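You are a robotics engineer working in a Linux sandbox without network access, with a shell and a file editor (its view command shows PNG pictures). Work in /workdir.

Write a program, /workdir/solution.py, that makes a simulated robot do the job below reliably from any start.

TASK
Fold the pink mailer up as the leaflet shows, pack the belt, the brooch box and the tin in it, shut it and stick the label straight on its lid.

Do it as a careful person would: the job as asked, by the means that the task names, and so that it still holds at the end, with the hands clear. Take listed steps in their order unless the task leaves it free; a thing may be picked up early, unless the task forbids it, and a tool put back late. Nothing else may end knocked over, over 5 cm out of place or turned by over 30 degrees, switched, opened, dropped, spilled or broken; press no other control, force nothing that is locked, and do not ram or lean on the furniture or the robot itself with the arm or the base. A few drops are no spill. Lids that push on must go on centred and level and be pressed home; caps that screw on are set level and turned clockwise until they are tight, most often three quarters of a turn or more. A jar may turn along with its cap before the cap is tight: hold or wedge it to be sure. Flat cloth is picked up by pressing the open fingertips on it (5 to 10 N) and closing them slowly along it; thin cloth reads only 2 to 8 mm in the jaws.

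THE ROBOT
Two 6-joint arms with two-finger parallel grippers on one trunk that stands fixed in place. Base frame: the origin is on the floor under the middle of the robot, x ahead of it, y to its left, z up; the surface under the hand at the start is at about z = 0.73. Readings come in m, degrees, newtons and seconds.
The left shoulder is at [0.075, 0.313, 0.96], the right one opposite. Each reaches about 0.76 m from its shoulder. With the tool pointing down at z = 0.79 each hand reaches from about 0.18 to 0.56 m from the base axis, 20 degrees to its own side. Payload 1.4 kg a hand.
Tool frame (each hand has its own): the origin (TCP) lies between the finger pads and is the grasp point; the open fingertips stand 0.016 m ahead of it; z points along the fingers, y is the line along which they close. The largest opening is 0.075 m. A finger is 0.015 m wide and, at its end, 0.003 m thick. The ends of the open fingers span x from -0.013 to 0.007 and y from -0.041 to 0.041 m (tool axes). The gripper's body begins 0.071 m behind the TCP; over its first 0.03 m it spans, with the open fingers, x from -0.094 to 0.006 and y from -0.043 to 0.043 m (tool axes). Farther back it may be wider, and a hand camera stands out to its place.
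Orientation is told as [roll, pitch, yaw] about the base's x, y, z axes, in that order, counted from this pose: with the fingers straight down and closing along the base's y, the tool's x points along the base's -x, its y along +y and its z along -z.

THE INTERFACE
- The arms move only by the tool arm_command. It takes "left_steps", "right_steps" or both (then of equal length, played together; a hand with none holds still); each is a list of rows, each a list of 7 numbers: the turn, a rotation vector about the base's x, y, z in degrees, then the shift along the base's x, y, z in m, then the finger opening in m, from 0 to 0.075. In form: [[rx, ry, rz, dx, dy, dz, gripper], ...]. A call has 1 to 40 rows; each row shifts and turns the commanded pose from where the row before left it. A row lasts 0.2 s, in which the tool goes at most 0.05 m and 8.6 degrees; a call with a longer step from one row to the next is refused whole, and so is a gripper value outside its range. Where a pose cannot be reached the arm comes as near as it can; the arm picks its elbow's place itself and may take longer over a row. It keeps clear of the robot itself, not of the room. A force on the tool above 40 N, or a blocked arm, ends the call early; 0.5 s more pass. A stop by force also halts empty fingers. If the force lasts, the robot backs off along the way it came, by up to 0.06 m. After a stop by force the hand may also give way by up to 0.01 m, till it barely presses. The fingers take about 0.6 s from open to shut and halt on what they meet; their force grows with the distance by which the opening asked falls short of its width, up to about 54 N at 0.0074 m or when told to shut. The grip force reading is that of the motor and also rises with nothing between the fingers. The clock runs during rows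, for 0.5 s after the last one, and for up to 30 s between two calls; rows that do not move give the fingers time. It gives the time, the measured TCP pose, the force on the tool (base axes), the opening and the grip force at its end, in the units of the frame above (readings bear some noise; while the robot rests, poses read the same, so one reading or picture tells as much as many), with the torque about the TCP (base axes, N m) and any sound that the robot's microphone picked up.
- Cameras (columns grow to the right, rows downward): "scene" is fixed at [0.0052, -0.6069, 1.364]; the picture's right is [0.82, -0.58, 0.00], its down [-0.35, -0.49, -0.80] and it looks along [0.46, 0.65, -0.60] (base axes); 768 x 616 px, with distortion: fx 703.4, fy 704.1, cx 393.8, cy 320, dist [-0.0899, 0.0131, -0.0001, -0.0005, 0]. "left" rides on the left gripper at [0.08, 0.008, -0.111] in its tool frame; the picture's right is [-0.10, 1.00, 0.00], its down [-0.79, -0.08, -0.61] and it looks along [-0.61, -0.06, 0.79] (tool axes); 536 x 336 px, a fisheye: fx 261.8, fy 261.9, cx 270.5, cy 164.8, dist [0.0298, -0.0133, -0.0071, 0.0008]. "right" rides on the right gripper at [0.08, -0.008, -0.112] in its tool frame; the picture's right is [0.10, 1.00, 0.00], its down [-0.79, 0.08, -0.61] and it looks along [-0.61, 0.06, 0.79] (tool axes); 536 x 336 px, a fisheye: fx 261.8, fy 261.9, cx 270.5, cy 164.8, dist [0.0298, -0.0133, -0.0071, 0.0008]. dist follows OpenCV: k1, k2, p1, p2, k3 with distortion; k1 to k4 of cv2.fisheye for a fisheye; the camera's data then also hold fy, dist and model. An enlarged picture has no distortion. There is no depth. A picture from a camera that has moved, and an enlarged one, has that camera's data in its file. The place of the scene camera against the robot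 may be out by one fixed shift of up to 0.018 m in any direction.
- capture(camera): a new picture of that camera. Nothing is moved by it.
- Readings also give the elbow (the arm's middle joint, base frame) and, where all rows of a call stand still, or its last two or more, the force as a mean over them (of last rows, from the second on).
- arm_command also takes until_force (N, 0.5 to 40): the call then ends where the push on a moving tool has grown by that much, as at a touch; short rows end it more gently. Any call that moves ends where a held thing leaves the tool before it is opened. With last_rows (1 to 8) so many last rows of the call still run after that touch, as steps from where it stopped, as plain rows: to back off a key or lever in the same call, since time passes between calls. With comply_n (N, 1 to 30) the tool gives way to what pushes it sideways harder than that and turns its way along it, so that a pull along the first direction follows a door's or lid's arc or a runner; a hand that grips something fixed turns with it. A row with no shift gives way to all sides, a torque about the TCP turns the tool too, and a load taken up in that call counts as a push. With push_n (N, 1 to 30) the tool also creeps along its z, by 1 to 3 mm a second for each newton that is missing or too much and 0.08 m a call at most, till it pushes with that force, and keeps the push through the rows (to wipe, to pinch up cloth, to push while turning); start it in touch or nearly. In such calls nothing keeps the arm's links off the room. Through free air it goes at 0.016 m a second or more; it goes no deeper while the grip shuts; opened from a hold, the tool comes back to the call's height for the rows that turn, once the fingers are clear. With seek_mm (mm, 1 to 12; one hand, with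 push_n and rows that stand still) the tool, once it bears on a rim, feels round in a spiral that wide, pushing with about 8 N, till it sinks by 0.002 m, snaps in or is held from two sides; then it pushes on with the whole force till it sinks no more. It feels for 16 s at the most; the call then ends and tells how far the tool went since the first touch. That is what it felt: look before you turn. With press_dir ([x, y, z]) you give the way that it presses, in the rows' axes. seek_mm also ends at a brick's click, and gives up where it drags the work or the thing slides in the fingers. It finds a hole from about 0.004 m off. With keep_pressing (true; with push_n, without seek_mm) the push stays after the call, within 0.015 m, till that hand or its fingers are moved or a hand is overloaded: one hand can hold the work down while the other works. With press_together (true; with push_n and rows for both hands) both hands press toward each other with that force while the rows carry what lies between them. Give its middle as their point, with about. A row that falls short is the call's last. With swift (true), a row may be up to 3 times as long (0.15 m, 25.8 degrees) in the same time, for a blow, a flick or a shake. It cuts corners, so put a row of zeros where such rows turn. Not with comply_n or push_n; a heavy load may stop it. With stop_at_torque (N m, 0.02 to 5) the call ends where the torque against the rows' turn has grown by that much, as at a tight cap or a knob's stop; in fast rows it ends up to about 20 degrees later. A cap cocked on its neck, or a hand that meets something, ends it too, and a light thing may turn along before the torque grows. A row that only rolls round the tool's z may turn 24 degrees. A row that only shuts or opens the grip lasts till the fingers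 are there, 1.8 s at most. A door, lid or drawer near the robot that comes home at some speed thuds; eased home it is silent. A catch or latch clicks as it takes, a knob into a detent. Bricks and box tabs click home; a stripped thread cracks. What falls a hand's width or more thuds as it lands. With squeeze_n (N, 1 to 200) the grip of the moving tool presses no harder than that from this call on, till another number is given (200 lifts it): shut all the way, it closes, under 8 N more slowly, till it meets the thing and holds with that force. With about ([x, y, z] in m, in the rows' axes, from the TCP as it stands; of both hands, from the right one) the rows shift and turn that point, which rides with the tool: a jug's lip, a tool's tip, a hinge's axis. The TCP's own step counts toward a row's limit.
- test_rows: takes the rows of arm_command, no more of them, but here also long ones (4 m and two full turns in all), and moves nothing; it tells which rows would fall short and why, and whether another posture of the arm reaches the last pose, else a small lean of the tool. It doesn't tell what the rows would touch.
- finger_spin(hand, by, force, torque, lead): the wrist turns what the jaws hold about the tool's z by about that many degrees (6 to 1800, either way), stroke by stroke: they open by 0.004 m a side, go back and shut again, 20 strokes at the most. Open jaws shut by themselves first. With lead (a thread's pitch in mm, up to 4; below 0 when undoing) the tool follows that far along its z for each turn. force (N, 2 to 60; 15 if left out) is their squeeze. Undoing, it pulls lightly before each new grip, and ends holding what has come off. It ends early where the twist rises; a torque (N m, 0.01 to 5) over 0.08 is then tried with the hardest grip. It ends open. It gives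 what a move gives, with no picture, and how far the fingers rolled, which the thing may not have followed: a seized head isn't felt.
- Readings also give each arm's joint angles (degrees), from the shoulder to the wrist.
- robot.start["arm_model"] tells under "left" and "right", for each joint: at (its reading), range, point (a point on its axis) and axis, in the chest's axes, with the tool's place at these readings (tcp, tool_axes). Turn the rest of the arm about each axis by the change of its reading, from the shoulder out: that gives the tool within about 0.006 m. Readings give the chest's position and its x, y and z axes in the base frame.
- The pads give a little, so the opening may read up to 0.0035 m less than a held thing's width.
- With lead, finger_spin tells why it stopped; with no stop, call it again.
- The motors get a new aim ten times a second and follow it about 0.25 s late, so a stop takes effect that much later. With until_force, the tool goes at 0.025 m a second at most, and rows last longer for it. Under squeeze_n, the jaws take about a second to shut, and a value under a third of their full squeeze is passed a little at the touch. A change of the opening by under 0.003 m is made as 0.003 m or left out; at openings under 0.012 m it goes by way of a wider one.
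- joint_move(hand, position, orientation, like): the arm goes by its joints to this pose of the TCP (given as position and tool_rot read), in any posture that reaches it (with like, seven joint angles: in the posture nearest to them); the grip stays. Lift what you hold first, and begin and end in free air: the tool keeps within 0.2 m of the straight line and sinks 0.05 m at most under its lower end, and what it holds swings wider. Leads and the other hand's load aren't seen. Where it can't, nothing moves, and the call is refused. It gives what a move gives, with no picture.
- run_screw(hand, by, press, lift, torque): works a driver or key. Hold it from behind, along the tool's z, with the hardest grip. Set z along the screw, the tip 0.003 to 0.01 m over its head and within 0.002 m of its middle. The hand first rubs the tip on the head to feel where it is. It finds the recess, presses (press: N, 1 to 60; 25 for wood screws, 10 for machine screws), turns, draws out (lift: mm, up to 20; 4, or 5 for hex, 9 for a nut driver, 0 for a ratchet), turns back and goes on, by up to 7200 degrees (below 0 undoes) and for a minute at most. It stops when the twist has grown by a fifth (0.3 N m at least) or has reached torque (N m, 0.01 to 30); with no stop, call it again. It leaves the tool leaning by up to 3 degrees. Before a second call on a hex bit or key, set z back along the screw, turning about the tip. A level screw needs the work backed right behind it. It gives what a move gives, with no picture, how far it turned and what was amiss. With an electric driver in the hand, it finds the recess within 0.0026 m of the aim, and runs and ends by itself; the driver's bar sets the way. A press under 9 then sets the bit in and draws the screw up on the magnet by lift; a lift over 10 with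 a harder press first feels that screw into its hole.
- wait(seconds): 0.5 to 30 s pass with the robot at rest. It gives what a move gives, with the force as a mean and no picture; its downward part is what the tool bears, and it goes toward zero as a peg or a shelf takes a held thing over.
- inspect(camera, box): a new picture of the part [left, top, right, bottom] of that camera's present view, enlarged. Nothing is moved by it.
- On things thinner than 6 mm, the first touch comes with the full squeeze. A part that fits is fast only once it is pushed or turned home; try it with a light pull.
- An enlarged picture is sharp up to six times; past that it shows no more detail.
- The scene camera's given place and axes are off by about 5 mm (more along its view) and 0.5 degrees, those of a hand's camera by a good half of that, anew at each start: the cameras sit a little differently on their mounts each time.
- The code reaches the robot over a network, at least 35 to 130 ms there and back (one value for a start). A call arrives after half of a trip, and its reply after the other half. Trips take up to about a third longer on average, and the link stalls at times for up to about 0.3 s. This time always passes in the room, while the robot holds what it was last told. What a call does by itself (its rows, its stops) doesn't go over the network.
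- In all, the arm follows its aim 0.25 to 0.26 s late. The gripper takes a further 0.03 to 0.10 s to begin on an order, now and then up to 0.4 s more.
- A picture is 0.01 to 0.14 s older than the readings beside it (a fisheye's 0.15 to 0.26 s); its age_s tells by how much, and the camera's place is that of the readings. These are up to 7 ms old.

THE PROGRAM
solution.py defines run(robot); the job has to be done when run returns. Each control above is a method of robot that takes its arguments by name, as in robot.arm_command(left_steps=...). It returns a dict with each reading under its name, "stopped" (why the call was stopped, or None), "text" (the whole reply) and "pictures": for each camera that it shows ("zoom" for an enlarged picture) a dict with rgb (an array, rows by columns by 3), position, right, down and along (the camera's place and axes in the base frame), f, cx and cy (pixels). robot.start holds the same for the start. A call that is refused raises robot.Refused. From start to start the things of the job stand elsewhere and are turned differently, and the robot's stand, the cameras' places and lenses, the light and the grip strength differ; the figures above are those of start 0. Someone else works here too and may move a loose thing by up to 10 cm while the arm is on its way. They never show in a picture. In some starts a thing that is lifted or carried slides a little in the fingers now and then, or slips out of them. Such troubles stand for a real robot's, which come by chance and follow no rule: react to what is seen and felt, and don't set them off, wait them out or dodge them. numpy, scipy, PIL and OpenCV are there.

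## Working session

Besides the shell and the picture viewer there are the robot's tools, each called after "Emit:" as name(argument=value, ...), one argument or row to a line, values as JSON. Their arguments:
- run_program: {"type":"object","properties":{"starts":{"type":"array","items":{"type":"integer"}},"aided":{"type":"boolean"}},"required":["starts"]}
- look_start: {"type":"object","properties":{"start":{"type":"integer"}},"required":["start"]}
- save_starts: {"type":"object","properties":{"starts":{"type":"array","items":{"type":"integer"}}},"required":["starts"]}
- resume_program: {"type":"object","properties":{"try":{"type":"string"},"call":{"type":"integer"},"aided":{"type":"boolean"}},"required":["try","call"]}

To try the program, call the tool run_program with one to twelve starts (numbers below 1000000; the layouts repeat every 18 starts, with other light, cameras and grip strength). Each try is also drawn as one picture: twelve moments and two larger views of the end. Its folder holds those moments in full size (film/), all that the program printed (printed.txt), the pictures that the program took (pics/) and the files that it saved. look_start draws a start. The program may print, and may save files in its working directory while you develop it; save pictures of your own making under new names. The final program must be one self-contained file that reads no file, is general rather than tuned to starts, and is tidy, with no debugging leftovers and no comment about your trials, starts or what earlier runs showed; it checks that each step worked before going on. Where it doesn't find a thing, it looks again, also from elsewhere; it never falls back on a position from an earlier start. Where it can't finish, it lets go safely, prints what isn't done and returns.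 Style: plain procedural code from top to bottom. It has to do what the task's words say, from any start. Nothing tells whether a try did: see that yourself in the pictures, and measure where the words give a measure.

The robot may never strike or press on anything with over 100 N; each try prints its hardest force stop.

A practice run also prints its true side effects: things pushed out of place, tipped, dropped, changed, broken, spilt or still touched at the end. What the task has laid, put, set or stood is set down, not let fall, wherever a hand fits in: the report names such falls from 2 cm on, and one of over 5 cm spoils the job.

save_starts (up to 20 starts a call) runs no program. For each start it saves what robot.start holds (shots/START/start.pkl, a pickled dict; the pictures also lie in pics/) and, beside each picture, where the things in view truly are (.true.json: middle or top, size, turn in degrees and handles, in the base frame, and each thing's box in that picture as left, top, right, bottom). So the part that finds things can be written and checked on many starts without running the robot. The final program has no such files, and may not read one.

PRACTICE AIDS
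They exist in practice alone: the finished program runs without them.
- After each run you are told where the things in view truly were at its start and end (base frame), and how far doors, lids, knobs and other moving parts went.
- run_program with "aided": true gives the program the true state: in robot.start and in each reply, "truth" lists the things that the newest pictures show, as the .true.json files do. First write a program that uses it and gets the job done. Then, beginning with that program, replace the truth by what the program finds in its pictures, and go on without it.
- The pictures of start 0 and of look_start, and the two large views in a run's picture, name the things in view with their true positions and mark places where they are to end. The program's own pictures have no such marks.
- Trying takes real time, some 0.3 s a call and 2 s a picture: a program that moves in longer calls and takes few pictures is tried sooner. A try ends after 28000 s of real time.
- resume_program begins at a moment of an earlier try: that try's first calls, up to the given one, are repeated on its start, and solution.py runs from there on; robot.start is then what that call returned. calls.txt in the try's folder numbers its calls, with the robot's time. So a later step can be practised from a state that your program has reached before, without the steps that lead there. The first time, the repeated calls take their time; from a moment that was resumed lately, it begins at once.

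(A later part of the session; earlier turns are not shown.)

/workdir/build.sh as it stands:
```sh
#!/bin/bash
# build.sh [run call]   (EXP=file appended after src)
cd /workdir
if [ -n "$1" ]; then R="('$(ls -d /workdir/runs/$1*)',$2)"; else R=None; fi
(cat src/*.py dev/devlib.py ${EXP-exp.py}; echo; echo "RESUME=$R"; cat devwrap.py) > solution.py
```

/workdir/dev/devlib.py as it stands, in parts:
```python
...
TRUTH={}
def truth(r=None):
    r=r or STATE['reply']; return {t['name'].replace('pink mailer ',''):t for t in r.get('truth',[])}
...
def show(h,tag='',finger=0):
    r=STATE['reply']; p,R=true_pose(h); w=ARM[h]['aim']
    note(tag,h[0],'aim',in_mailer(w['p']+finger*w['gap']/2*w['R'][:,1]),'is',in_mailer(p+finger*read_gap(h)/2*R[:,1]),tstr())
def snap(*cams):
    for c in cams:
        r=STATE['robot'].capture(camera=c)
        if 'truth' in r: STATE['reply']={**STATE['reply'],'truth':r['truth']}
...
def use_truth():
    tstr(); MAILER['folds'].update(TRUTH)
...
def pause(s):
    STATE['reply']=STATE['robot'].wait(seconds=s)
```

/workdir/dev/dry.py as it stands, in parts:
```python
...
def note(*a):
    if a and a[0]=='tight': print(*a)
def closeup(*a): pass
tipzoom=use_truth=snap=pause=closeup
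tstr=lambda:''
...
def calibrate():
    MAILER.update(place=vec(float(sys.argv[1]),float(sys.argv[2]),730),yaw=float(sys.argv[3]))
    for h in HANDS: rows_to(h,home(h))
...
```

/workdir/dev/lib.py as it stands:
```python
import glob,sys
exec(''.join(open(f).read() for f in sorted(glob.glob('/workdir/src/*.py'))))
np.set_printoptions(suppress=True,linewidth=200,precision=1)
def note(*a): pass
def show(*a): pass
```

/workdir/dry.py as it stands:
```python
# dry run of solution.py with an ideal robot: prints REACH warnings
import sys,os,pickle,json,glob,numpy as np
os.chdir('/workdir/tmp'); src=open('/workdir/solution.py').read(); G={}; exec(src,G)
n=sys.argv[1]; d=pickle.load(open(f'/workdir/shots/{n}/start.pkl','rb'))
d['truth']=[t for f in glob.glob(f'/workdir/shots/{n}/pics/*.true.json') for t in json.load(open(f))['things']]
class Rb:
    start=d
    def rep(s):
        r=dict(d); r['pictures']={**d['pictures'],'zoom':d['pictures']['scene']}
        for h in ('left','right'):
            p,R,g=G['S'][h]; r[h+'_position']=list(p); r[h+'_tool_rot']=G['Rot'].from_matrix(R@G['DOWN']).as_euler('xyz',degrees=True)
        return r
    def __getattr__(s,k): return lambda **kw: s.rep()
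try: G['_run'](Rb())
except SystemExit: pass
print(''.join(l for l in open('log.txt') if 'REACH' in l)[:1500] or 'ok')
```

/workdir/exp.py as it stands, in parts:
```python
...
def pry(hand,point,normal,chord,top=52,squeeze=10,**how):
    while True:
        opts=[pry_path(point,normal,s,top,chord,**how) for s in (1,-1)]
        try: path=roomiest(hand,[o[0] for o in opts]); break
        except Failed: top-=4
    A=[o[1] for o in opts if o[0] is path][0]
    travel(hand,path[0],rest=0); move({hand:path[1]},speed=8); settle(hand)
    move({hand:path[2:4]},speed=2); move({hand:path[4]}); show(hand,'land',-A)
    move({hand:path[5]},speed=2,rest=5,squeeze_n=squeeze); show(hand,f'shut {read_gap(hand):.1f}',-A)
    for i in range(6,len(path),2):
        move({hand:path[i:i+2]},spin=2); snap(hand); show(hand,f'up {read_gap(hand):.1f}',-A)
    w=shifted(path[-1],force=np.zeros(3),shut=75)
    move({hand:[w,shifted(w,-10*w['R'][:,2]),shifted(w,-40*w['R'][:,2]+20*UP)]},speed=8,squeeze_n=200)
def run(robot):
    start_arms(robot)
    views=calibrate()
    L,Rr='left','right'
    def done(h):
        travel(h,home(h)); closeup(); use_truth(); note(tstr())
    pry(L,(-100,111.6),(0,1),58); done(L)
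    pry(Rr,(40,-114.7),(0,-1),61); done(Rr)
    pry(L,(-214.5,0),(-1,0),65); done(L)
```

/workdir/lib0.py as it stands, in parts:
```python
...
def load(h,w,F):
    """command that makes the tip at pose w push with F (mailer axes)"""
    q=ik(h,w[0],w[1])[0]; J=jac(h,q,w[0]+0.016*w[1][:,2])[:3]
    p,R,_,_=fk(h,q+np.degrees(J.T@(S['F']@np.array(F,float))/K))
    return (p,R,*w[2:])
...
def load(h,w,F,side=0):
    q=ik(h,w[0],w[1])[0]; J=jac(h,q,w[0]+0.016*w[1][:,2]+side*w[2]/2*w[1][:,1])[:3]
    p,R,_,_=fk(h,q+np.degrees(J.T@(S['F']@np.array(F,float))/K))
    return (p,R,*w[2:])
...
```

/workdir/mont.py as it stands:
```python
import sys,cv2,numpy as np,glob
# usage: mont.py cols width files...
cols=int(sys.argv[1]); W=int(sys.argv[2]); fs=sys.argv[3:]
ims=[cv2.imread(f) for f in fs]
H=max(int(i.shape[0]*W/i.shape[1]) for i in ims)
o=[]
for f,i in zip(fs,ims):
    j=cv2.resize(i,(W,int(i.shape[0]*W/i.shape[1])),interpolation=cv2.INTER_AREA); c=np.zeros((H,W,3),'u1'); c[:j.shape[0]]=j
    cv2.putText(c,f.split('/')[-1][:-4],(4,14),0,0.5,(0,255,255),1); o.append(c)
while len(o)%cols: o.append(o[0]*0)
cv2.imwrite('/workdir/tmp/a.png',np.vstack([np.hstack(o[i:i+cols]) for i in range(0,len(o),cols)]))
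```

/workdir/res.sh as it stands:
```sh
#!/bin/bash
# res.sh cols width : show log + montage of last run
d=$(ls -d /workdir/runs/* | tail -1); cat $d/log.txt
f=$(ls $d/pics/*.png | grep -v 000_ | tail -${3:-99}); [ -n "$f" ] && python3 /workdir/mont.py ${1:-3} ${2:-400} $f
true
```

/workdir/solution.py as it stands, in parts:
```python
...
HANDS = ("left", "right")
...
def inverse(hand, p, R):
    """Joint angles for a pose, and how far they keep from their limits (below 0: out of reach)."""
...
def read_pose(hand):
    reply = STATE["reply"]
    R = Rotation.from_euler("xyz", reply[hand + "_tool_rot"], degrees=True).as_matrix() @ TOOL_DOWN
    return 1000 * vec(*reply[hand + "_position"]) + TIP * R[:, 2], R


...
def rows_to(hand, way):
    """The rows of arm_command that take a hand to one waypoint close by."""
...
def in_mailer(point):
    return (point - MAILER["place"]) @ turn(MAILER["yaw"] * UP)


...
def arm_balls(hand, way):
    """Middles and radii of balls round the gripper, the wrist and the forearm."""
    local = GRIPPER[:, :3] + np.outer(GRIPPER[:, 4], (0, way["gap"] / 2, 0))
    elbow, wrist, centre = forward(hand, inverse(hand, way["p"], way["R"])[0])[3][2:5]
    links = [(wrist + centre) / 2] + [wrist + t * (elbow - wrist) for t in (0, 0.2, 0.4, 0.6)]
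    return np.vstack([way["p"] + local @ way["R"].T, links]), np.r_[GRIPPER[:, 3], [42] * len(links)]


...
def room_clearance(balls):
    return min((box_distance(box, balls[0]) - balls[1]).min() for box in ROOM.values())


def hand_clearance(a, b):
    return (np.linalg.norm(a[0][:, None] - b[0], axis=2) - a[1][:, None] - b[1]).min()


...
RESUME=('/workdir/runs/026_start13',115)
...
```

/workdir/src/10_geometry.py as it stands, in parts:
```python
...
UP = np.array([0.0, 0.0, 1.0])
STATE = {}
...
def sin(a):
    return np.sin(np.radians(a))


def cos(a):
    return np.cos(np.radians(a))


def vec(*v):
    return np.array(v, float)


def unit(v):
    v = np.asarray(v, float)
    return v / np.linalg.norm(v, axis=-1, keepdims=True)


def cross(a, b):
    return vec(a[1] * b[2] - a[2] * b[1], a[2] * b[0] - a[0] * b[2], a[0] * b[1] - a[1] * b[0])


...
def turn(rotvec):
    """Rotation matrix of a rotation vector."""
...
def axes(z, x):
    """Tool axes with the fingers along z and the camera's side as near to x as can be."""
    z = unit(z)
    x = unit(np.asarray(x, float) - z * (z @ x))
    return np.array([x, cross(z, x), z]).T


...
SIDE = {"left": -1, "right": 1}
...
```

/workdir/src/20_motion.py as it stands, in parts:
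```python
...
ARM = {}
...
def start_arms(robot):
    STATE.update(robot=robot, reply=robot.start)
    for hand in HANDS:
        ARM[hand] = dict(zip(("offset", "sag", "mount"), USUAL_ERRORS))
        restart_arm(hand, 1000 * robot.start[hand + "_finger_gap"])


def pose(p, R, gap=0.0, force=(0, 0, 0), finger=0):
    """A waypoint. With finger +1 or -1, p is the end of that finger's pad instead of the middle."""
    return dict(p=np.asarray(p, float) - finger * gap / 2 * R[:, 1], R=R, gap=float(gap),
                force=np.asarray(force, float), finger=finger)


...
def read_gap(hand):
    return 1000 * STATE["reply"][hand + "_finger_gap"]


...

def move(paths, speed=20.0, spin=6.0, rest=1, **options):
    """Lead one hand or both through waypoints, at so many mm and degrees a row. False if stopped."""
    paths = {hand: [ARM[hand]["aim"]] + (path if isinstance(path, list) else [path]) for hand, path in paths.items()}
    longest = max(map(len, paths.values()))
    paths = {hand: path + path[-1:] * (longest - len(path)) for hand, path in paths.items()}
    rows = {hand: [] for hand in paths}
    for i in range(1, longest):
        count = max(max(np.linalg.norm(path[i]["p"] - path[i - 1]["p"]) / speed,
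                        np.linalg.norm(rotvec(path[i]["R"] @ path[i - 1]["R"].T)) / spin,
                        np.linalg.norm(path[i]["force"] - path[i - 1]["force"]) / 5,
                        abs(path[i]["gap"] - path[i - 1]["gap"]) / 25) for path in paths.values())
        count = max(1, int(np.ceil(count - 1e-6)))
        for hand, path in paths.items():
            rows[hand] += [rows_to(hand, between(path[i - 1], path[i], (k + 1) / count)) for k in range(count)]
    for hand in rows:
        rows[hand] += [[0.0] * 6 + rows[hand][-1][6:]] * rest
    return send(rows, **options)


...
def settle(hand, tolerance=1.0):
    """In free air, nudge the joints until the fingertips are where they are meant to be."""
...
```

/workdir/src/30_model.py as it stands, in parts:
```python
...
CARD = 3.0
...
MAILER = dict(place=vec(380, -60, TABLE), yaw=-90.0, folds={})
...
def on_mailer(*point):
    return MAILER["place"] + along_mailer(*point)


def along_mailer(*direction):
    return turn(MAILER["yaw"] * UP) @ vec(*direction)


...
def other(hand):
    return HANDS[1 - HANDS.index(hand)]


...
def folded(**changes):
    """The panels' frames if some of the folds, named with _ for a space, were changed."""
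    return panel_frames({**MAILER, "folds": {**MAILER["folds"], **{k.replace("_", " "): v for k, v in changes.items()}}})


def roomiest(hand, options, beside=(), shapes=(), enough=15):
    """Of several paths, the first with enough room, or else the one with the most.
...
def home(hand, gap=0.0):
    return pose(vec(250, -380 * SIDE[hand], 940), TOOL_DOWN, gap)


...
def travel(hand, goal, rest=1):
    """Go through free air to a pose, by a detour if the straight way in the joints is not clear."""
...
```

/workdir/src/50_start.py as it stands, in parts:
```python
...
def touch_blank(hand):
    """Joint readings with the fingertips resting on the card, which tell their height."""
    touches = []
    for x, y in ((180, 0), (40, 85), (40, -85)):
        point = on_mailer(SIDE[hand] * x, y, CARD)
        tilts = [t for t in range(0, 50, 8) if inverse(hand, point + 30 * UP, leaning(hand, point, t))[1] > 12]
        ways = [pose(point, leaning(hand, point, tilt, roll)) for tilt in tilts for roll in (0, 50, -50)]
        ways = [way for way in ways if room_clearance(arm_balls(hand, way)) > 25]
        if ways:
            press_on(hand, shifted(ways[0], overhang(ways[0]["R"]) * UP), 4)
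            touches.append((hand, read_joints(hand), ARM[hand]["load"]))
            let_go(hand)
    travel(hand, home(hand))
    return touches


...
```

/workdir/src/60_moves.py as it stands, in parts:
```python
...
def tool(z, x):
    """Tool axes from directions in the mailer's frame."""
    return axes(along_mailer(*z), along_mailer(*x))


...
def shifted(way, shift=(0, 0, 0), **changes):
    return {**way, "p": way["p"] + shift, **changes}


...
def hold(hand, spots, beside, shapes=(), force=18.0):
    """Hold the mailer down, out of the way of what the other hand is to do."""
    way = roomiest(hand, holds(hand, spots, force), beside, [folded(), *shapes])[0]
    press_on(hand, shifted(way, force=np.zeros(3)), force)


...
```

```bash
cd /workdir && python3 - <<'E'
s=open('exp.py').read()
s=s.replace("move({hand:[w,shifted(w,-10*w['R'][:,2]),shifted(w,-40*w['R'][:,2]+20*UP)]},speed=8,squeeze_n=200)",
"move({hand:[w,shifted(w,3*UP),dict(path[0],p=path[0]['p']+top*0.7*UP)]},speed=8,squeeze_n=200)")
s=s[:s.index("    pry(L,(-100")]+'''    pry(L,(-99,111.6),(0,1),58,16,12); pry(L,(-99,111.6),(0,1),58); done(L)
    pry(Rr,(40,-114.7),(0,-1),61,16,12); pry(Rr,(40,-114.7),(0,-1),61); done(Rr)
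    pry(L,(-214.5,0),(-1,0),65,28,12); pry(L,(-214.5,0),(-1,0),65); done(L)
'''
open('exp.py','w').write(s)
E
./build.sh 026 115 && python3 dev/dry.py 347 -66 -88
```

```text
tight right 0
tight right 1.3318037811828844
['right'] [array([ 40. , -67.1,  27. ])] ik,hands,cmd hands,room [ 10.6 357.1 368.5 107.6]
tight left 0
tight left 0
tight left 1.6998153970785097
['left'] [array([-168.6,    0. ,   25.4])] ik,hands,cmd hands,room [ 10.8 274.1 279.   91.3]
ok
```

Emit:
resume_program(
  try="026_start13",
  call=115,
  aided=true,
)

```text
start 13: the program ran to its end; ended at 327 s after 211 calls; force stops 1, the hardest at 40 N; side effects: none; picture: runs/029_start13/film.png
truly, at the start (base frame, m): pink mailer middle [0.347, -0.066, 0.731], turned -88.0 degrees; belt middle [0.309, 0.276, 0.744], turned -87.0 degrees; pink mailer inside top [0.351, -0.066, 0.733], turned -88.0 degrees; brooch box middle [0.389, 0.281, 0.744], turned -83.0 degrees; tin middle [0.469, 0.285, 0.744], turned -87.0 degrees; label middle [0.414, -0.302, 0.805], turned -121.0 degrees; pink mailer front wall middle [0.263, -0.068, 0.731], turned to 0.0 degrees (shut 90.0, open 0.0); pink mailer back wall middle [0.432, -0.064, 0.731], turned to -0.0 degrees (shut 90.0, open 0.0); pink mailer right outer wall middle [0.35, -0.185, 0.731], turned to -0.0 degrees (shut 90.0, open 0.0); pink mailer right front ear middle [0.267, -0.177, 0.731], turned to -0.0 degrees (shut 90.0, open 0.0); pink mailer left outer wall middle [0.344, 0.053, 0.731], turned to -0.0 degrees (shut 90.0, open 0.0); pink mailer left front ear middle [0.261, 0.041, 0.731], turned to -0.0 degrees (shut 90.0, open 0.0); pink mailer right wall top middle [0.351, -0.219, 0.731], turned to 0.0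 degrees (shut 90.0, open 0.0); pink mailer right back ear middle [0.433, -0.172, 0.731], turned to 0.0 degrees (shut 90.0, open 0.0); pink mailer left back ear middle [0.427, 0.045, 0.731], turned to 0.0 degrees (shut 90.0, open 0.0); pink mailer left wall top middle [0.343, 0.087, 0.731], turned to 0.0 degrees (shut 90.0, open 0.0)
truly, at the end (base frame, m): pink mailer middle [0.348, -0.071, 0.732], turned -88.0 degrees; belt middle [0.309, 0.276, 0.744], turned -87.0 degrees; pink mailer inside top [0.352, -0.071, 0.733], turned -88.0 degrees; brooch box middle [0.389, 0.281, 0.744], turned -83.0 degrees; tin middle [0.469, 0.285, 0.744], turned -87.0 degrees; label middle [0.414, -0.302, 0.805], turned -121.0 degrees; pink mailer right inner wall middle [0.356, -0.257, 0.732], turned to -0.0 degrees (shut 90.0, open 0.0); order tray middle [0.389, 0.281, 0.736], turned -87.0 degrees; label feeder middle [0.453, -0.326, 0.767], turned -121.0 degrees; pink mailer right wall top middle [0.355, -0.223, 0.732], turned to -0.0 degrees (shut 90.0, open 0.0); pink mailer right front ear middle [0.27, -0.183, 0.736], turned to 0.1 degrees (shut 90.0, open 0.0); pink mailer right outer wall middle [0.353, -0.19, 0.732], turned to 0.0 degrees (shut 90.0, open 0.0); pink mailer right back ear middle [0.436, -0.176, 0.736], turned to 0.0 degrees (shut 90.0, open 0.0); pink mailer left inner wall middle [0.341, 0.115, 0.738], turned to 11.6 degrees (shut 90.0, open 0.0); pink mailer front wall middle [0.265, -0.074, 0.736], turned to 8.7 degrees (shut 90.0, open 0.0); pink mailer left wall top middle [0.342, 0.082, 0.732], turned to 0.5 degrees (shut 90.0, open 0.0)
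truly, parts that move: pink mailer front wall turns from 90 (shut) to 0 (open) degrees: 0 at the start, -0.6 to 23.5 on the way, 8.7 at the end; pink mailer back wall turns from 90 (shut) to 0 (open) degrees: -0 at the start, -0 to 31.5 on the way, 9.5 at the end; pink mailer right outer wall turns from 90 (shut) to 0 (open) degrees: -0 at the start, -0 to 0.4 on the way, 0 at the end; pink mailer right front ear turns from 90 (shut) to 0 (open) degrees: -0 at the start, -0 to 0.2 on the way, 0.1 at the end; pink mailer left outer wall turns from 90 (shut) to 0 (open) degrees: -0 at the start, -0.2 to 0.6 on the way, -0 at the end; pink mailer left front ear turns from 90 (shut) to 0 (open) degrees: -0 at the start, -0 to 0.9 on the way, 0.8 at the end; pink mailer right wall top turns from 90 (shut) to 0 (open) degrees: 0 at the start, 0 to 0 on the way, -0 at the end; pink mailer right back ear turns from 90 (shut) to 0 (open) degrees: 0 at the start, 0 to 0 on the way, 0 at the end
```

```bash
cd /workdir && ./res.sh 7 220 35 | tail -n +11
```

```text
125 settle left 3 [-0.2  0.6  0.7]
129 land l aim [-99.  115.5  -0. ] is [-98.2 115.    0.7] M[347 -66 731] -88 t0 
131 shut 69.5 l aim [-99.  111.5   0.2] is [-97.8 111.2   1. ] M[348 -66 732] -88 t0 
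134 up 69.2 l aim [-99.  111.2   5.1] is [-97.3 111.3   6. ] M[348 -66 732] -88 t0 bw=5
137 up 68.8 l aim [-99.  109.6  14.8] is [-97.2 109.9  15.9] M[347 -66 732] -88 t0 bw=14 lbe=8
140 up 68.4 l aim [-99.  108.3  19.5] is [-97.2 108.8  20.6] M[347 -66 732] -88 t0 bw=18 lbe=9
154 settle left 3 [ 0.7 -1.7  0.8]
158 land l aim [-99.  115.5  -0. ] is [-98.8 116.5   0.3] M[347 -66 732] -88 t0 bw=2 lfe=1
160 shut 69.9 l aim [-99.  111.5   0.2] is [-97.1 111.7   0.6] M[348 -65 732] -89 t0 bw=2 lfe=1
163 up 69.9 l aim [-99.  111.2   5.1] is [-96.3 112.1   6.1] M[348 -65 732] -89 t0 bw=7 lbe=1 lfe=1
166 up 69.2 l aim [-99.  109.6  14.8] is [-96.6 110.8  16.1] M[348 -65 732] -89 t0 bw=15 lbe=4 lfe=1 l=-1
169 up 64.2 l aim [-99.  106.7  24.1] is [-96.2 106.4  25. ] M[347 -66 732] -89 t0 bw=24 lbe=7 lfe=1
172 up 61.2 l aim [-99.  102.5  32.8] is [-95.7 101.6  33. ] M[345 -66 732] -89 t1 bw=31 lbe=7 lfe=1 low=1
175 up 55.5 l aim [-99.   97.2  40.7] is [-95.5  93.4  38.1] M[341 -66 732] -89 t0 bw=8 lbe=1 lfe=1 l=-1
178 up 55.5 l aim [-99.   90.9  47.8] is [-95.7  87.9  44.3] M[341 -66 732] -89 t0 bw=8 lbe=1 lfe=1 l=-1
181 up 55.5 l aim [-99.   83.7  53.8] is [-95.9  81.3  49.4] M[341 -66 732] -89 t0 bw=8 lbe=1 lfe=1 l=-1
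186 M[341 -66 732] -88 t0 
198 settle right 3 [0.9 1.7 0.2]
202 land r aim [  40.  -118.6   -0. ] is [  40.3 -119.1    3.7] M[341 -66 732] -88 t0 bw=8 fw=-1 lfe=1
204 shut 59.3 r aim [  40.  -114.6    0.2] is [  42.4 -115.3    4.1] M[342 -66 731] -88 t0 bw=8 lfe=1
207 up 55.9 r aim [  40.  -114.3    5.1] is [  42.  -113.     6.9] M[342 -66 731] -88 t0 bw=8 lfe=1
210 up 55.5 r aim [  40.  -112.7   14.8] is [  42.9 -111.8   15.5] M[342 -66 731] -88 t0 bw=8 lfe=1
213 up 55.5 r aim [  40.  -111.4   19.5] is [  43.3 -111.1   19.7] M[342 -66 731] -88 t0 bw=8 lfe=1
215 tight right 0
215 tight right 0.4
223 settle right 2 [ 0.3 -0.1  0.4]
225 STOP stopped in row 5 (right hand): the force on the tool passed its limit at 40 N (the readings are from after the stop); the commanded pose is now the measured one
227 land r aim [  40.  -118.6   -0. ] is [  38.6 -119.7    1.1] M[344 -66 731] -88 t0 bw=9 lfe=1
229 shut 73.3 r aim [  40.  -114.6    0.2] is [  41.2 -118.     1.3] M[344 -66 731] -88 t0 bw=9 lfe=1
232 up 73.3 r aim [  40.  -114.3    5.1] is [  41.  -118.3    6.7] M[344 -66 731] -88 t0 bw=9 fw=5 lfe=1
235 up 69.9 r aim [  40.  -112.7   14.8] is [  41.9 -115.9   17. ] M[345 -66 731] -88 t0 bw=9 fw=14 lfe=1
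238 up 67.3 r aim [  40.  -109.8   24.1] is [  42.6 -113.1   26.5] M[345 -66 731] -88 t0 bw=9 fw=24 lfe=1
241 up 55.9 r aim [  40.  -105.6   32.8] is [  43.5 -101.4   31.1] M[347 -66 731] -88 t0 bw=9 fw=9 lfe=1
244 up 55.9 r aim [  40.  -100.3   40.7] is [ 43.8 -97.4  38.7] M[347 -66 731] -88 t0 bw=9 fw=9 lfe=1
247 up 55.9 r aim [ 40.  -94.   47.8] is [ 43.9 -92.2  45.1] M[347 -66 731] -88 t0 bw=9 fw=9 lfe=1
250 up 55.9 r aim [ 40.  -90.5  51. ] is [ 43.6 -89.1  48.6] M[347 -66 731] -88 t0 bw=9 fw=9 lfe=1
255 M[348 -66 739] -88 t8 fw=9
267 settle left 3 [ 0.4 -0.5 -0.2]
271 land l aim [-218.4    0.    -0. ] is [-217.7    2.5   -0.7] M[347 -66 731] -88 t0 bw=9 fw=9 lbe=1 lfe=1 l=-1
273 shut 69.9 l aim [-214.4   -0.     0.2] is [-214.3    0.7   -0.6] M[347 -65 731] -88 t0 bw=9 fw=9 lbe=1 lfe=1 lwt=1 l=-1
276 up 69.5 l aim [-214.1    0.     5.1] is [-214.5    0.9    4.6] M[347 -65 731] -88 t0 bw=9 fw=9 lbe=1 lfe=1 liw=2 lwt=3 l=-1
279 up 69.2 l aim [-212.5    0.    14.8] is [-212.8    0.1   15. ] M[347 -65 731] -88 t0 bw=9 fw=9 lbe=1 lfe=1 liw=8 lwt=7 l=-1
282 up 63.1 l aim [-209.6    0.    24.1] is [-208.2   -0.6   23.7] M[348 -68 732] -88 t0 bw=9 fw=9 lbe=1 lfe=1 liw=11 lwt=11 l=-1
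285 up 60.4 l aim [-205.4    0.    32.8] is [-203.4   -0.7   32.1] M[348 -69 732] -88 t0 bw=10 fw=9 lbe=1 lfe=1 liw=20 lwt=10 l=-1
287 tight left 0
287 tight left 0
287 tight left 0.3
297 settle left 3 [ 0.1 -0.3 -0.8]
301 land l aim [-218.4    0.    -0. ] is [-220.1   -1.2   -0.7] M[348 -70 732] -88 t0 bw=10 fw=9 lbe=1 lfe=1 liw=4 lwt=1 l=-1
303 shut 64.2 l aim [-214.4   -0.     0.2] is [-211.4   -3.2   -0.3] M[348 -68 732] -88 t0 bw=10 fw=9 lbe=1 lfe=1 liw=4 lwt=1 l=-1
306 up 63.8 l aim [-214.1    0.     5.1] is [-211.4   -3.2    4.7] M[348 -68 732] -88 t0 bw=10 fw=9 lbe=1 lfe=1 liw=8 lwt=2 l=-1
309 up 63.5 l aim [-212.5    0.    14.8] is [-209.8   -3.7   14.4] M[348 -68 732] -88 t0 bw=10 fw=9 lbe=1 lfe=1 liw=13 lwt=6 l=-1
312 up 63.1 l aim [-209.6    0.    24.1] is [-207.2   -4.6   24.2] M[348 -68 731] -88 t0 bw=10 fw=9 lbe=1 lfe=1 liw=18 lwt=10 l=-1
315 up 62.7 l aim [-205.4    0.    32.8] is [-203.6   -4.9   32.9] M[348 -68 731] -88 t0 bw=10 fw=9 lbe=1 lfe=1 liw=23 lwt=13 l=-1
318 up 61.9 l aim [-200.1    0.    40.7] is [-197.9   -4.9   41.9] M[348 -68 731] -88 t0 bw=10 fw=9 lbe=1 lfe=1 liw=32 lwt=13 l=-1
321 up 60.0 l aim [-193.8    0.    47.8] is [-192.5   -5.2   48.1] M[348 -70 732] -88 t0 bw=10 fw=9 lbe=1 lfe=1 liw=12 l=-1
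326 M[348 -71 732] -88 t0 fw=9 liw=12
```

```bash
cd /workdir
python3 - <<'E'
s=open('src/20_motion.py').read()
s=s.replace("def move(paths, speed=20.0, spin=6.0, rest=1, **options):","def move(paths, speed=20.0, spin=6.0, push=4.0, rest=1, **options):")
s=s.replace("""path[i - 1]["force"]) / 5,""","""path[i - 1]["force"]) / push,""")
s=s.replace("at so many mm and degrees a row","at so many mm, degrees and newtons a row")
open('src/20_motion.py','w').write(s)
s=open('dev/devlib.py').read()
s+='''
T0={}
def tpose():
    T=truth(); m=T['pink mailer']; c=1000*vec(*m['centre']); return c,m['yaw']
def sync(cam='scene'):
    """dev: follow the true mailer"""
    if cam=='scene': closeup()
    else: snap(cam)
    c,y=tpose()
    if not T0:
        m=truth(STATE['robot'].start)['pink mailer']; T0.update(d=MAILER['place']-1000*vec(*m['centre']),y=MAILER['yaw']-m['yaw'])
    p=c+T0['d']; MAILER.update(place=vec(p[0],p[1],MAILER['place'][2]),yaw=y+T0['y']); use_truth(); note('sync',tstr())
'''
open('dev/devlib.py','w').write(s)
s=open('dev/dry.py').read()
s=s.replace("tipzoom=use_truth","sync=tipzoom=use_truth")
open('dev/dry.py','w').write(s)
E
cat > exp.py <<'E'
def land(hand,way,force):
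    free=shifted(way,force=np.zeros(3))
    move({hand:shifted(free,5*UP)},speed=8,rest=0)
    ok=move({hand:[shifted(free,-1.5*UP),shifted(free,force=-4*UP)]},speed=1.5,push=1,rest=0)
    return move({hand:shifted(way,force=-force*UP)},push=3)
def press_on(hand, way, force):
    travel(hand, shifted(way, 20 * UP - 15 * way["R"][:, 2]), rest=0)
    land(hand,way,force); show(hand,'press')
def pry_path(point,normal,side,top,chord,away=4.0,down=16.0,lean=4.0):
    point,normal=on_mailer(*point,0),along_mailer(*unit(normal),0)
    R=axes(-cos(2.3)*UP-sin(2.3)*normal,side*cross(normal,UP))
    A=-int(np.sign(normal@R[:,1])); heel=point+(away-75)*normal+CARD*UP; hinge=cross(normal,UP)
    def at(lift=0,gap=75,F=0,H=0,share=1,angle=0,**k):
        return dict(pose(heel+lift*UP,turn(angle*hinge)@R,gap,-F*UP-H*normal,A),finger=A*share,**k)
    g=75-away
    return [at(25),at(5),at(share=0.3),at(gap=g,F=down,H=lean,share=0.3,shut=chord-6),*(at(gap=g-a/12,F=down+2+a/4,H=lean,angle=a,shut=chord-6) for a in np.arange(0,top+1,4.0))],A
def pry(hand,point,normal,chord,top=28,squeeze=12,**how):
    opts=[pry_path(point,normal,s,top,chord,**how) for s in (1,-1)]
    path=roomiest(hand,[o[0] for o in opts])
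    A=[o[1] for o in opts if o[0] is path][0]
    travel(hand,path[0],rest=0); move({hand:path[1]},speed=8); settle(hand)
    land(hand,path[2],16); show(hand,'land',-A)
    move({hand:path[3]},speed=2,rest=4,squeeze_n=squeeze); show(hand,f'shut {read_gap(hand):.1f}',-A)
    move({hand:path[4:]},spin=3); snap(hand); show(hand,f'up {read_gap(hand):.1f}',-A)
    ok=read_gap(hand)>chord-2
    w=shifted(path[-1],shut=75); u=shifted(w,force=np.zeros(3))
    move({hand:[w,w,u,shifted(u,8*UP),dict(path[0],p=path[0]['p']+top*0.7*UP)]},speed=8,push=6,squeeze_n=200)
    return ok
def blade(p,psi,s):
    return tool((-s*cos(p)*cos(psi),cos(p)*sin(psi),-sin(p)),(0,-1,0))
def back_path(s,p,psi,th0):
    R=blade(p,psi,s); r=122
    def at(th,X,rr=r,F=1.0):
        return pose(on_mailer(s*X,54+rr*cos(th),max(4.5,rr*sin(th))),R,0,F*along_mailer(0,-sin(th),cos(th)))
    w=at(0,145,F=0)
    return [shifted(w,30*UP),w,at(0,114,F=0),at(10,112),at(20,104)]+[at(th,100,np.interp(th,(100,165),(128,108))) for th in np.arange(30,166,7.5)]
def raise_back(hand):
    s=SIDE[hand]; o=other(hand)
    path=roomiest(hand,[back_path(s,p,psi,8) for p in (24,28,32) for psi in (10,20,30,40)],enough=8)
    hold(o,[(0,0),(-s*30,-10),(-s*50,-25)],path[:17:4],[folded(back_wall=a) for a in (90,110,125)],force=12)
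    travel(hand,path[0],rest=0); move({hand:path[1]},speed=6); settle(hand)
    move({hand:path[2]},speed=4); show(hand,'under'); closeup()
    for a,b in((3,5),(5,10),(10,14),(14,17)):
        move({hand:path[a:b]},speed=8); closeup(); show(hand,f'sweep {STATE["reply"][hand+"_wrist_force"]}')
    w=shifted(ARM[o]['aim'],force=np.zeros(3)); move({o:[w,shifted(w,6*UP),shifted(w,10*UP-60*w['R'][:,2])]},speed=10); 
    MAILER['folds']['back wall']=90; travel(o,home(o))
    for a,b in((17,20),(20,24)):
        move({hand:path[a:b]},speed=8); closeup(); show(hand,f'sweep {STATE["reply"][hand+"_wrist_force"]}')
    pause(3)
    back=[shifted(w,force=np.zeros(3)) for w in path[:11:-1]]
    move({hand:back[:6]},speed=10); closeup(); show(hand,'return')
    move({hand:back[6:]+[shifted(back[-1],along_mailer(s*70,0,20))]},speed=10)
def run(robot):
    start_arms(robot)
    views=calibrate()
    L,Rr='left','right'
    sync()
    for i in range(3):
        ok=pry(L,(-99,111.6),(0,1),58,28 if i else 20); sync()
        if ok and i: break
    raise_back(L); travel(L,home(L)); sync()
E
./build.sh 026 115 && python3 dev/dry.py 347 -66 -88
```

```text
tight right 10.830615058650924
['right'] [array([ 26. , -49.9,  59.6])] ik,hands,cmd hands,room [35.1 77.3 73.2  7.6]
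ok
```

Emit:
resume_program(
  try="026_start13",
  call=115,
  aided=true,
)

```text
start 13: the program crashed; ended at 148 s after 0 calls; force stops 0; side effects: none; picture: runs/030_start13/film.png
truly, at the start (base frame, m): pink mailer middle [0.347, -0.066, 0.731], turned -88.0 degrees; belt middle [0.309, 0.276, 0.744], turned -87.0 degrees; pink mailer inside top [0.351, -0.066, 0.733], turned -88.0 degrees; brooch box middle [0.389, 0.281, 0.744], turned -83.0 degrees; tin middle [0.469, 0.285, 0.744], turned -87.0 degrees; label middle [0.414, -0.302, 0.805], turned -121.0 degrees; pink mailer front wall middle [0.263, -0.068, 0.731], turned to 0.0 degrees (shut 90.0, open 0.0); pink mailer back wall middle [0.432, -0.064, 0.731], turned to -0.0 degrees (shut 90.0, open 0.0); pink mailer right outer wall middle [0.35, -0.185, 0.731], turned to -0.0 degrees (shut 90.0, open 0.0); pink mailer right front ear middle [0.267, -0.177, 0.731], turned to -0.0 degrees (shut 90.0, open 0.0); pink mailer left outer wall middle [0.344, 0.053, 0.731], turned to -0.0 degrees (shut 90.0, open 0.0); pink mailer left front ear middle [0.261, 0.041, 0.731], turned to -0.0 degrees (shut 90.0, open 0.0); pink mailer right wall top middle [0.351, -0.219, 0.731], turned to 0.0 degrees (shut 90.0, open 0.0); pink mailer right back ear middle [0.433, -0.172, 0.731], turned to 0.0 degrees (shut 90.0, open 0.0); pink mailer left back ear middle [0.427, 0.045, 0.731], turned to 0.0 degrees (shut 90.0, open 0.0); pink mailer left wall top middle [0.343, 0.087, 0.731], turned to 0.0 degrees (shut 90.0, open 0.0)
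truly, at the end (base frame, m): pink mailer middle [0.347, -0.066, 0.732], turned -88.0 degrees; belt middle [0.309, 0.276, 0.744], turned -87.0 degrees; pink mailer inside top [0.351, -0.066, 0.733], turned -88.0 degrees; brooch box middle [0.389, 0.281, 0.744], turned -83.0 degrees; tin middle [0.469, 0.285, 0.744], turned -87.0 degrees; label middle [0.414, -0.302, 0.805], turned -121.0 degrees; pink mailer right inner wall middle [0.352, -0.252, 0.732], turned to -0.0 degrees (shut 90.0, open 0.0); order tray middle [0.389, 0.281, 0.736], turned -87.0 degrees; label feeder middle [0.453, -0.326, 0.767], turned -121.0 degrees; pink mailer right wall top middle [0.351, -0.219, 0.732], turned to -0.0 degrees (shut 90.0, open 0.0); pink mailer right front ear middle [0.267, -0.177, 0.732], turned to 0.0 degrees (shut 90.0, open 0.0); pink mailer right outer wall middle [0.35, -0.185, 0.732], turned to 0.0 degrees (shut 90.0, open 0.0); pink mailer left inner wall middle [0.342, 0.12, 0.732], turned to 0.1 degrees (shut 90.0, open 0.0); pink mailer right back ear middle [0.433, -0.172, 0.732], turned to 0.0 degrees (shut 90.0, open 0.0); pink mailer left wall top middle [0.343, 0.087, 0.732], turned to -0.1 degrees (shut 90.0, open 0.0); pink mailer front wall middle [0.263, -0.068, 0.732], turned to 0.0 degrees (shut 90.0, open 0.0)
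truly, parts that move: pink mailer front wall turns from 90 (shut) to 0 (open) degrees: 0 at the start, 0 to 0 on the way, 0 at the end; pink mailer back wall turns from 90 (shut) to 0 (open) degrees: -0 at the start, -0 to -0 on the way, -0 at the end; pink mailer right outer wall turns from 90 (shut) to 0 (open) degrees: -0 at the start, -0 to -0 on the way, 0 at the end; pink mailer right front ear turns from 90 (shut) to 0 (open) degrees: -0 at the start, -0 to -0 on the way, 0 at the end; pink mailer left outer wall turns from 90 (shut) to 0 (open) degrees: -0 at the start, -0 to -0 on the way, -0 at the end; pink mailer left front ear turns from 90 (shut) to 0 (open) degrees: -0 at the start, -0 to -0 on the way, -0 at the end; pink mailer right wall top turns from 90 (shut) to 0 (open) degrees: 0 at the start, 0 to 0 on the way, -0 at the end; pink mailer right back ear turns from 90 (shut) to 0 (open) degrees: 0 at the start, 0 to 0 on the way, 0 at the end
replay differs 78 [0.6 0.9 0.  0.  0.  0. ]
replay differs 80 [1.7 2.7 0.  0.  0.  0.1]
replay differs 82 [4.4 5.9 7.9 0.1 0.1 0. ]
replay differs 84 [2.8 3.8 0.  0.  0.  0.1]
replay differs 86 [2.1 3.2 7.9 0.1 0.1 0.1]
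replay differs 88 [ 6.1  5.4 17.   0.2  0.   0. ]
replay differs 90 [0.2 0.8 0.  0.  0.  0. ]
replay differs 92 [2.  1.3 0.  0.  0.  0.1]
replay differs 94 [ 2.3  2.9 57.9  0.   0.4  0.1]
Traceback (most recent call last):
  File "solution.py", line 1109, in run
    _run(W())
    ~~~~^^^^^
  File "solution.py", line 1065, in run
    views=calibrate()
  File "solution.py", line 858, in calibrate
    touches += touch_blank(hand)
               ~~~~~~~~~~~^^^^^^
  File "solution.py", line 826, in touch_blank
    press_on(hand, shifted(ways[0], overhang(ways[0]["R"]) * UP), 4)
    ~~~~~~~~^^^^^^^^^^^^^^^^^^^^^^^^^^^^^^^^^^^^^^^^^^^^^^^^^^^^^^^^
  File "solution.py", line 1017, in press_on
    travel(hand, shifted(way, 20 * UP - 15 * way["R"][:, 2]), rest=0)
    ~~~~~~^^^^^^^^^^^^^^^^^^^^^^^^^^^^^^^^^^^^^^^^^^^^^^^^^^^^^^^^^^^
  File "solution.py", line 538, in travel
    if not move({hand: ways}, speed=45, spin=8.3, rest=rest):
           ~~~~^^^^^^^^^^^^^^^^^^^^^^^^^^^^^^^^^^^^^^^^^^^^^
  File "solution.py", line 275, in move
    return send(rows, **options)
  File "solution.py", line 246, in send
    verdict = STATE["robot"].test_rows(**steps)["text"]
              ~~~~~~~~~~~~~~~~~~~~~~~~^^^^^^^^^
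  File "solution.py", line 1092, in f
    if k0!=k: raise RuntimeError(f'replay mismatch at {W.n}: {k0} vs {k}')
              ^^^^^^^^^^^^^^^^^^^^^^^^^^^^^^^^^^^^^^^^^^^^^^^^^^^^^^^^^^^^
RuntimeError: replay mismatch at 95: joint_move vs test_rows
```

```bash
cd /workdir && ./res.sh 4 400 12 | tail -n +11
```

```text
ls: cannot access '/workdir/runs/030_start13/pics/*.png': No such file or directory
```

View /workdir/tmp/a.png

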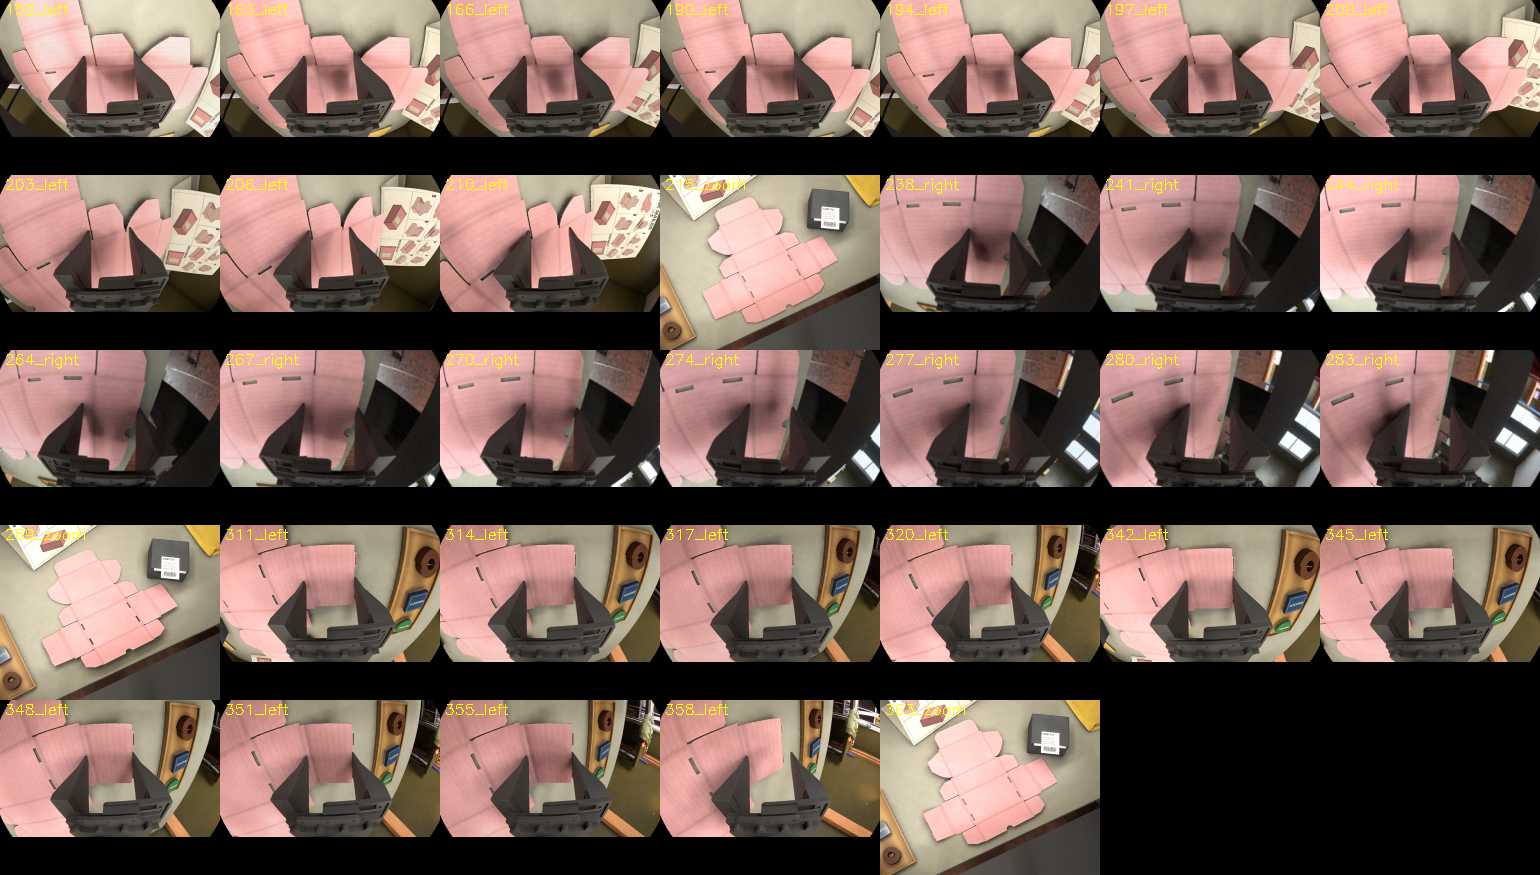

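```bash
cd /workdir && wc -l runs/029*/calls.txt && sed -n '1,3p;114,119p' runs/029*/calls.txt | cut -c1-150 && tail -2 runs/029*/calls.txt | cut -c1-150
cat > devwrap.py <<'E'

def run(robot):
    import traceback
    out=open('replies.pkl','wb')
    class W:
        Refused=getattr(robot,'Refused',Exception); n=0
        start=dict(robot.start)
        def __getattr__(s,k):
            def f(**kw):
                W.n+=1
                r=getattr(robot,k)(**kw)
                pickle.dump((W.n,k,kw,r),out); out.flush()
                return r
            return f
    globals()['WRAP']=W; w=W(); first=0
    if RESUME:
        S=pickle.load(open(f'{RESUME[0]}/state_{RESUME[1]}.pkl','rb')); W.n=RESUME[1]; W.start=S['start']
        for k,v in S['g'].items(): globals()[k].clear(); globals()[k].update(v)
        STATE['robot']=w; first=S['i']
    else: start_arms(w)
    pickle.dump((W.n,'start',{},W.start),out)
    for i,step in enumerate(STEPS+[None]):
        if i<first: continue
        g={k:dict(globals()[k]) for k in('ARM','MAILER','ROOM','STATE','T0','TRUTH','THINGS') if k in globals()}; g['STATE'].pop('robot')
        pickle.dump(dict(i=i,g=g,start=W.start),open(f'state_{W.n}.pkl','wb'))
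        note('=====',i,getattr(step,'__name__',''))
        if step is None or i>=STOP: break
        try: step()
        except Exception as e:
            note('EXC',''.join(traceback.format_exc().splitlines(True)[-8:])); print('FAILED',repr(e)); return
E
cat > build.sh <<'E'
#!/bin/bash
# build.sh [run call]   (STOP=n: stop before step n)
cd /workdir
if [ -n "$1" ]; then R="('$(ls -d /workdir/runs/$1*|head -1)',$2)"; else R=None; fi
(cat src/*.py dev/devlib.py ${EXP-exp.py}; echo; echo "RESUME=$R; STOP=${STOP-99}"; cat devwrap.py) > solution.py
E
cat > dev/rep.py <<'E'
# python3 dev/rep.py RUN first last : readings of calls
import sys,pickle,glob,numpy as np
np.set_printoptions(suppress=True,precision=1,linewidth=200)
d=glob.glob('/workdir/runs/'+sys.argv[1]+'*')[0]; f=open(d+'/replies.pkl','rb'); a,b=int(sys.argv[2]),int(sys.argv[3])
while True:
    try: n,k,kw,r=pickle.load(f)
    except EOFError: break
    if a<=n<=b and k in('arm_command','wait'):
        for h in('left','right'):
            if h+'_steps' in kw or k=='wait': print(n,h[0],len(kw.get(h+'_steps',[])),'t',r['time'],1000*np.array(r[h+'_position']),'F',np.array(r[h+'_wrist_force']),'T',np.array(r[h+'_wrist_torque']).round(2).tolist(),'gap',round(1000*r[h+'_finger_gap'],1),r[h+'_grasp_force'],r['stopped'] or '',[l for l in r['text'].splitlines() if 'ound' in l or 'lick' in l] or '')
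E
cat > dev/dry.py <<'E'
# dry run of exp.py's STEPS: python3 dev/dry.py RUN CALL  (from a saved state)  or  x y yaw [first step]
import sys
exec(open('/workdir/dev/lib.py').read())
import pickle
def note(*a):
    if a and a[0]=='tight': print(*a)
def closeup(*a): pass
sync=tipzoom=use_truth=snap=pause=closeup
tstr=lambda:''
T0={}; TRUTH={}
exec(open('/workdir/exp.py').read())
class Rb:
    start=pickle.load(open('/workdir/shots/16/start.pkl','rb'))
def send(rows,**o):
    w={h:ARM[h]['aim'] for h in HANDS}
    c={h:pose(*ARM[h]['command'],ARM[h]['aim']['gap']) for h in HANDS}
    v=(min(inverse(h,c[h]['p'],c[h]['R'])[1] for h in HANDS),hand_clearance(*[arm_balls(h,w[h]) for h in HANDS]),hand_clearance(*[arm_balls(h,c[h]) for h in HANDS]),min(room_clearance(arm_balls(h,x[h])) for h in HANDS for x in(w,c)))
    if min(v)<6: print(list(rows),[in_mailer(w[h]['p']) for h in rows],'ik,hands,cmd hands,room',vec(*v))
    return True
def settle(h): pass
def true_pose(h): return (ARM[h]['aim']['p'],ARM[h]['aim']['R']) if 'aim' in ARM[h] else read_pose(h)
def read_gap(h): return ARM[h]['aim']['gap'] if 'aim' in ARM[h] else 75
def relook(*a): pass
if len(sys.argv)==3:
    S=pickle.load(open(glob.glob(f'/workdir/runs/{sys.argv[1]}*')[0]+f'/state_{sys.argv[2]}.pkl','rb')); first=S['i']
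    for k,v in S['g'].items(): globals()[k].clear(); globals()[k].update(v)
else:
    start_arms(Rb()); first=int(sys.argv[4]) if len(sys.argv)>4 else 1
    MAILER.update(place=vec(float(sys.argv[1]),float(sys.argv[2]),730),yaw=float(sys.argv[3]))
    for h in HANDS: rows_to(h,home(h))
for s in STEPS[first:]: print('--',s.__name__); s()
print('ok')
E
python3 - <<'E'
s=open('exp.py').read()
s=s[:s.index("def run(robot)")]+'''L,Rr='left','right'
def s_cal(): calibrate(); sync()
def s_pryback():
    for i in range(3):
        ok=pry(L,(-99,111.6),(0,1),58,28 if i else 20); sync()
        if ok and i: break
def s_back(): raise_back(L); travel(L,home(L)); sync()
STEPS=[s_cal,s_pryback,s_back]
'''
open('exp.py','w').write(s)
s=open('src/50_start.py').read()
s=s.replace("""    for x, y in ((180, 0), (40, 85), (40, -85)):
        point = on_mailer(SIDE[hand] * x, y, CARD)""","""    for x, y in ((110, 0), (20, 120), (20, -85)):
        point = on_mailer(SIDE[hand] * x, y, CARD)""")
open('src/50_start.py','w').write(s)
E
./build.sh && python3 dev/dry.py 347 -66 -88
```

```text
326 runs/029_start13/calls.txt
1 0.1 s test_rows
2 1.2 s arm_command
3 2.2 s joint_move
114 144.3 s test_rows
115 148.3 s arm_command
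116 155.2 s test_rows
117 159.7 s arm_command
118 159.8 s test_rows
119 161.3 s arm_command
325 326.7 s arm_command
326 326.9 s inspect
-- s_pryback
-- s_back
tight right 10.830615058650924
ok
```

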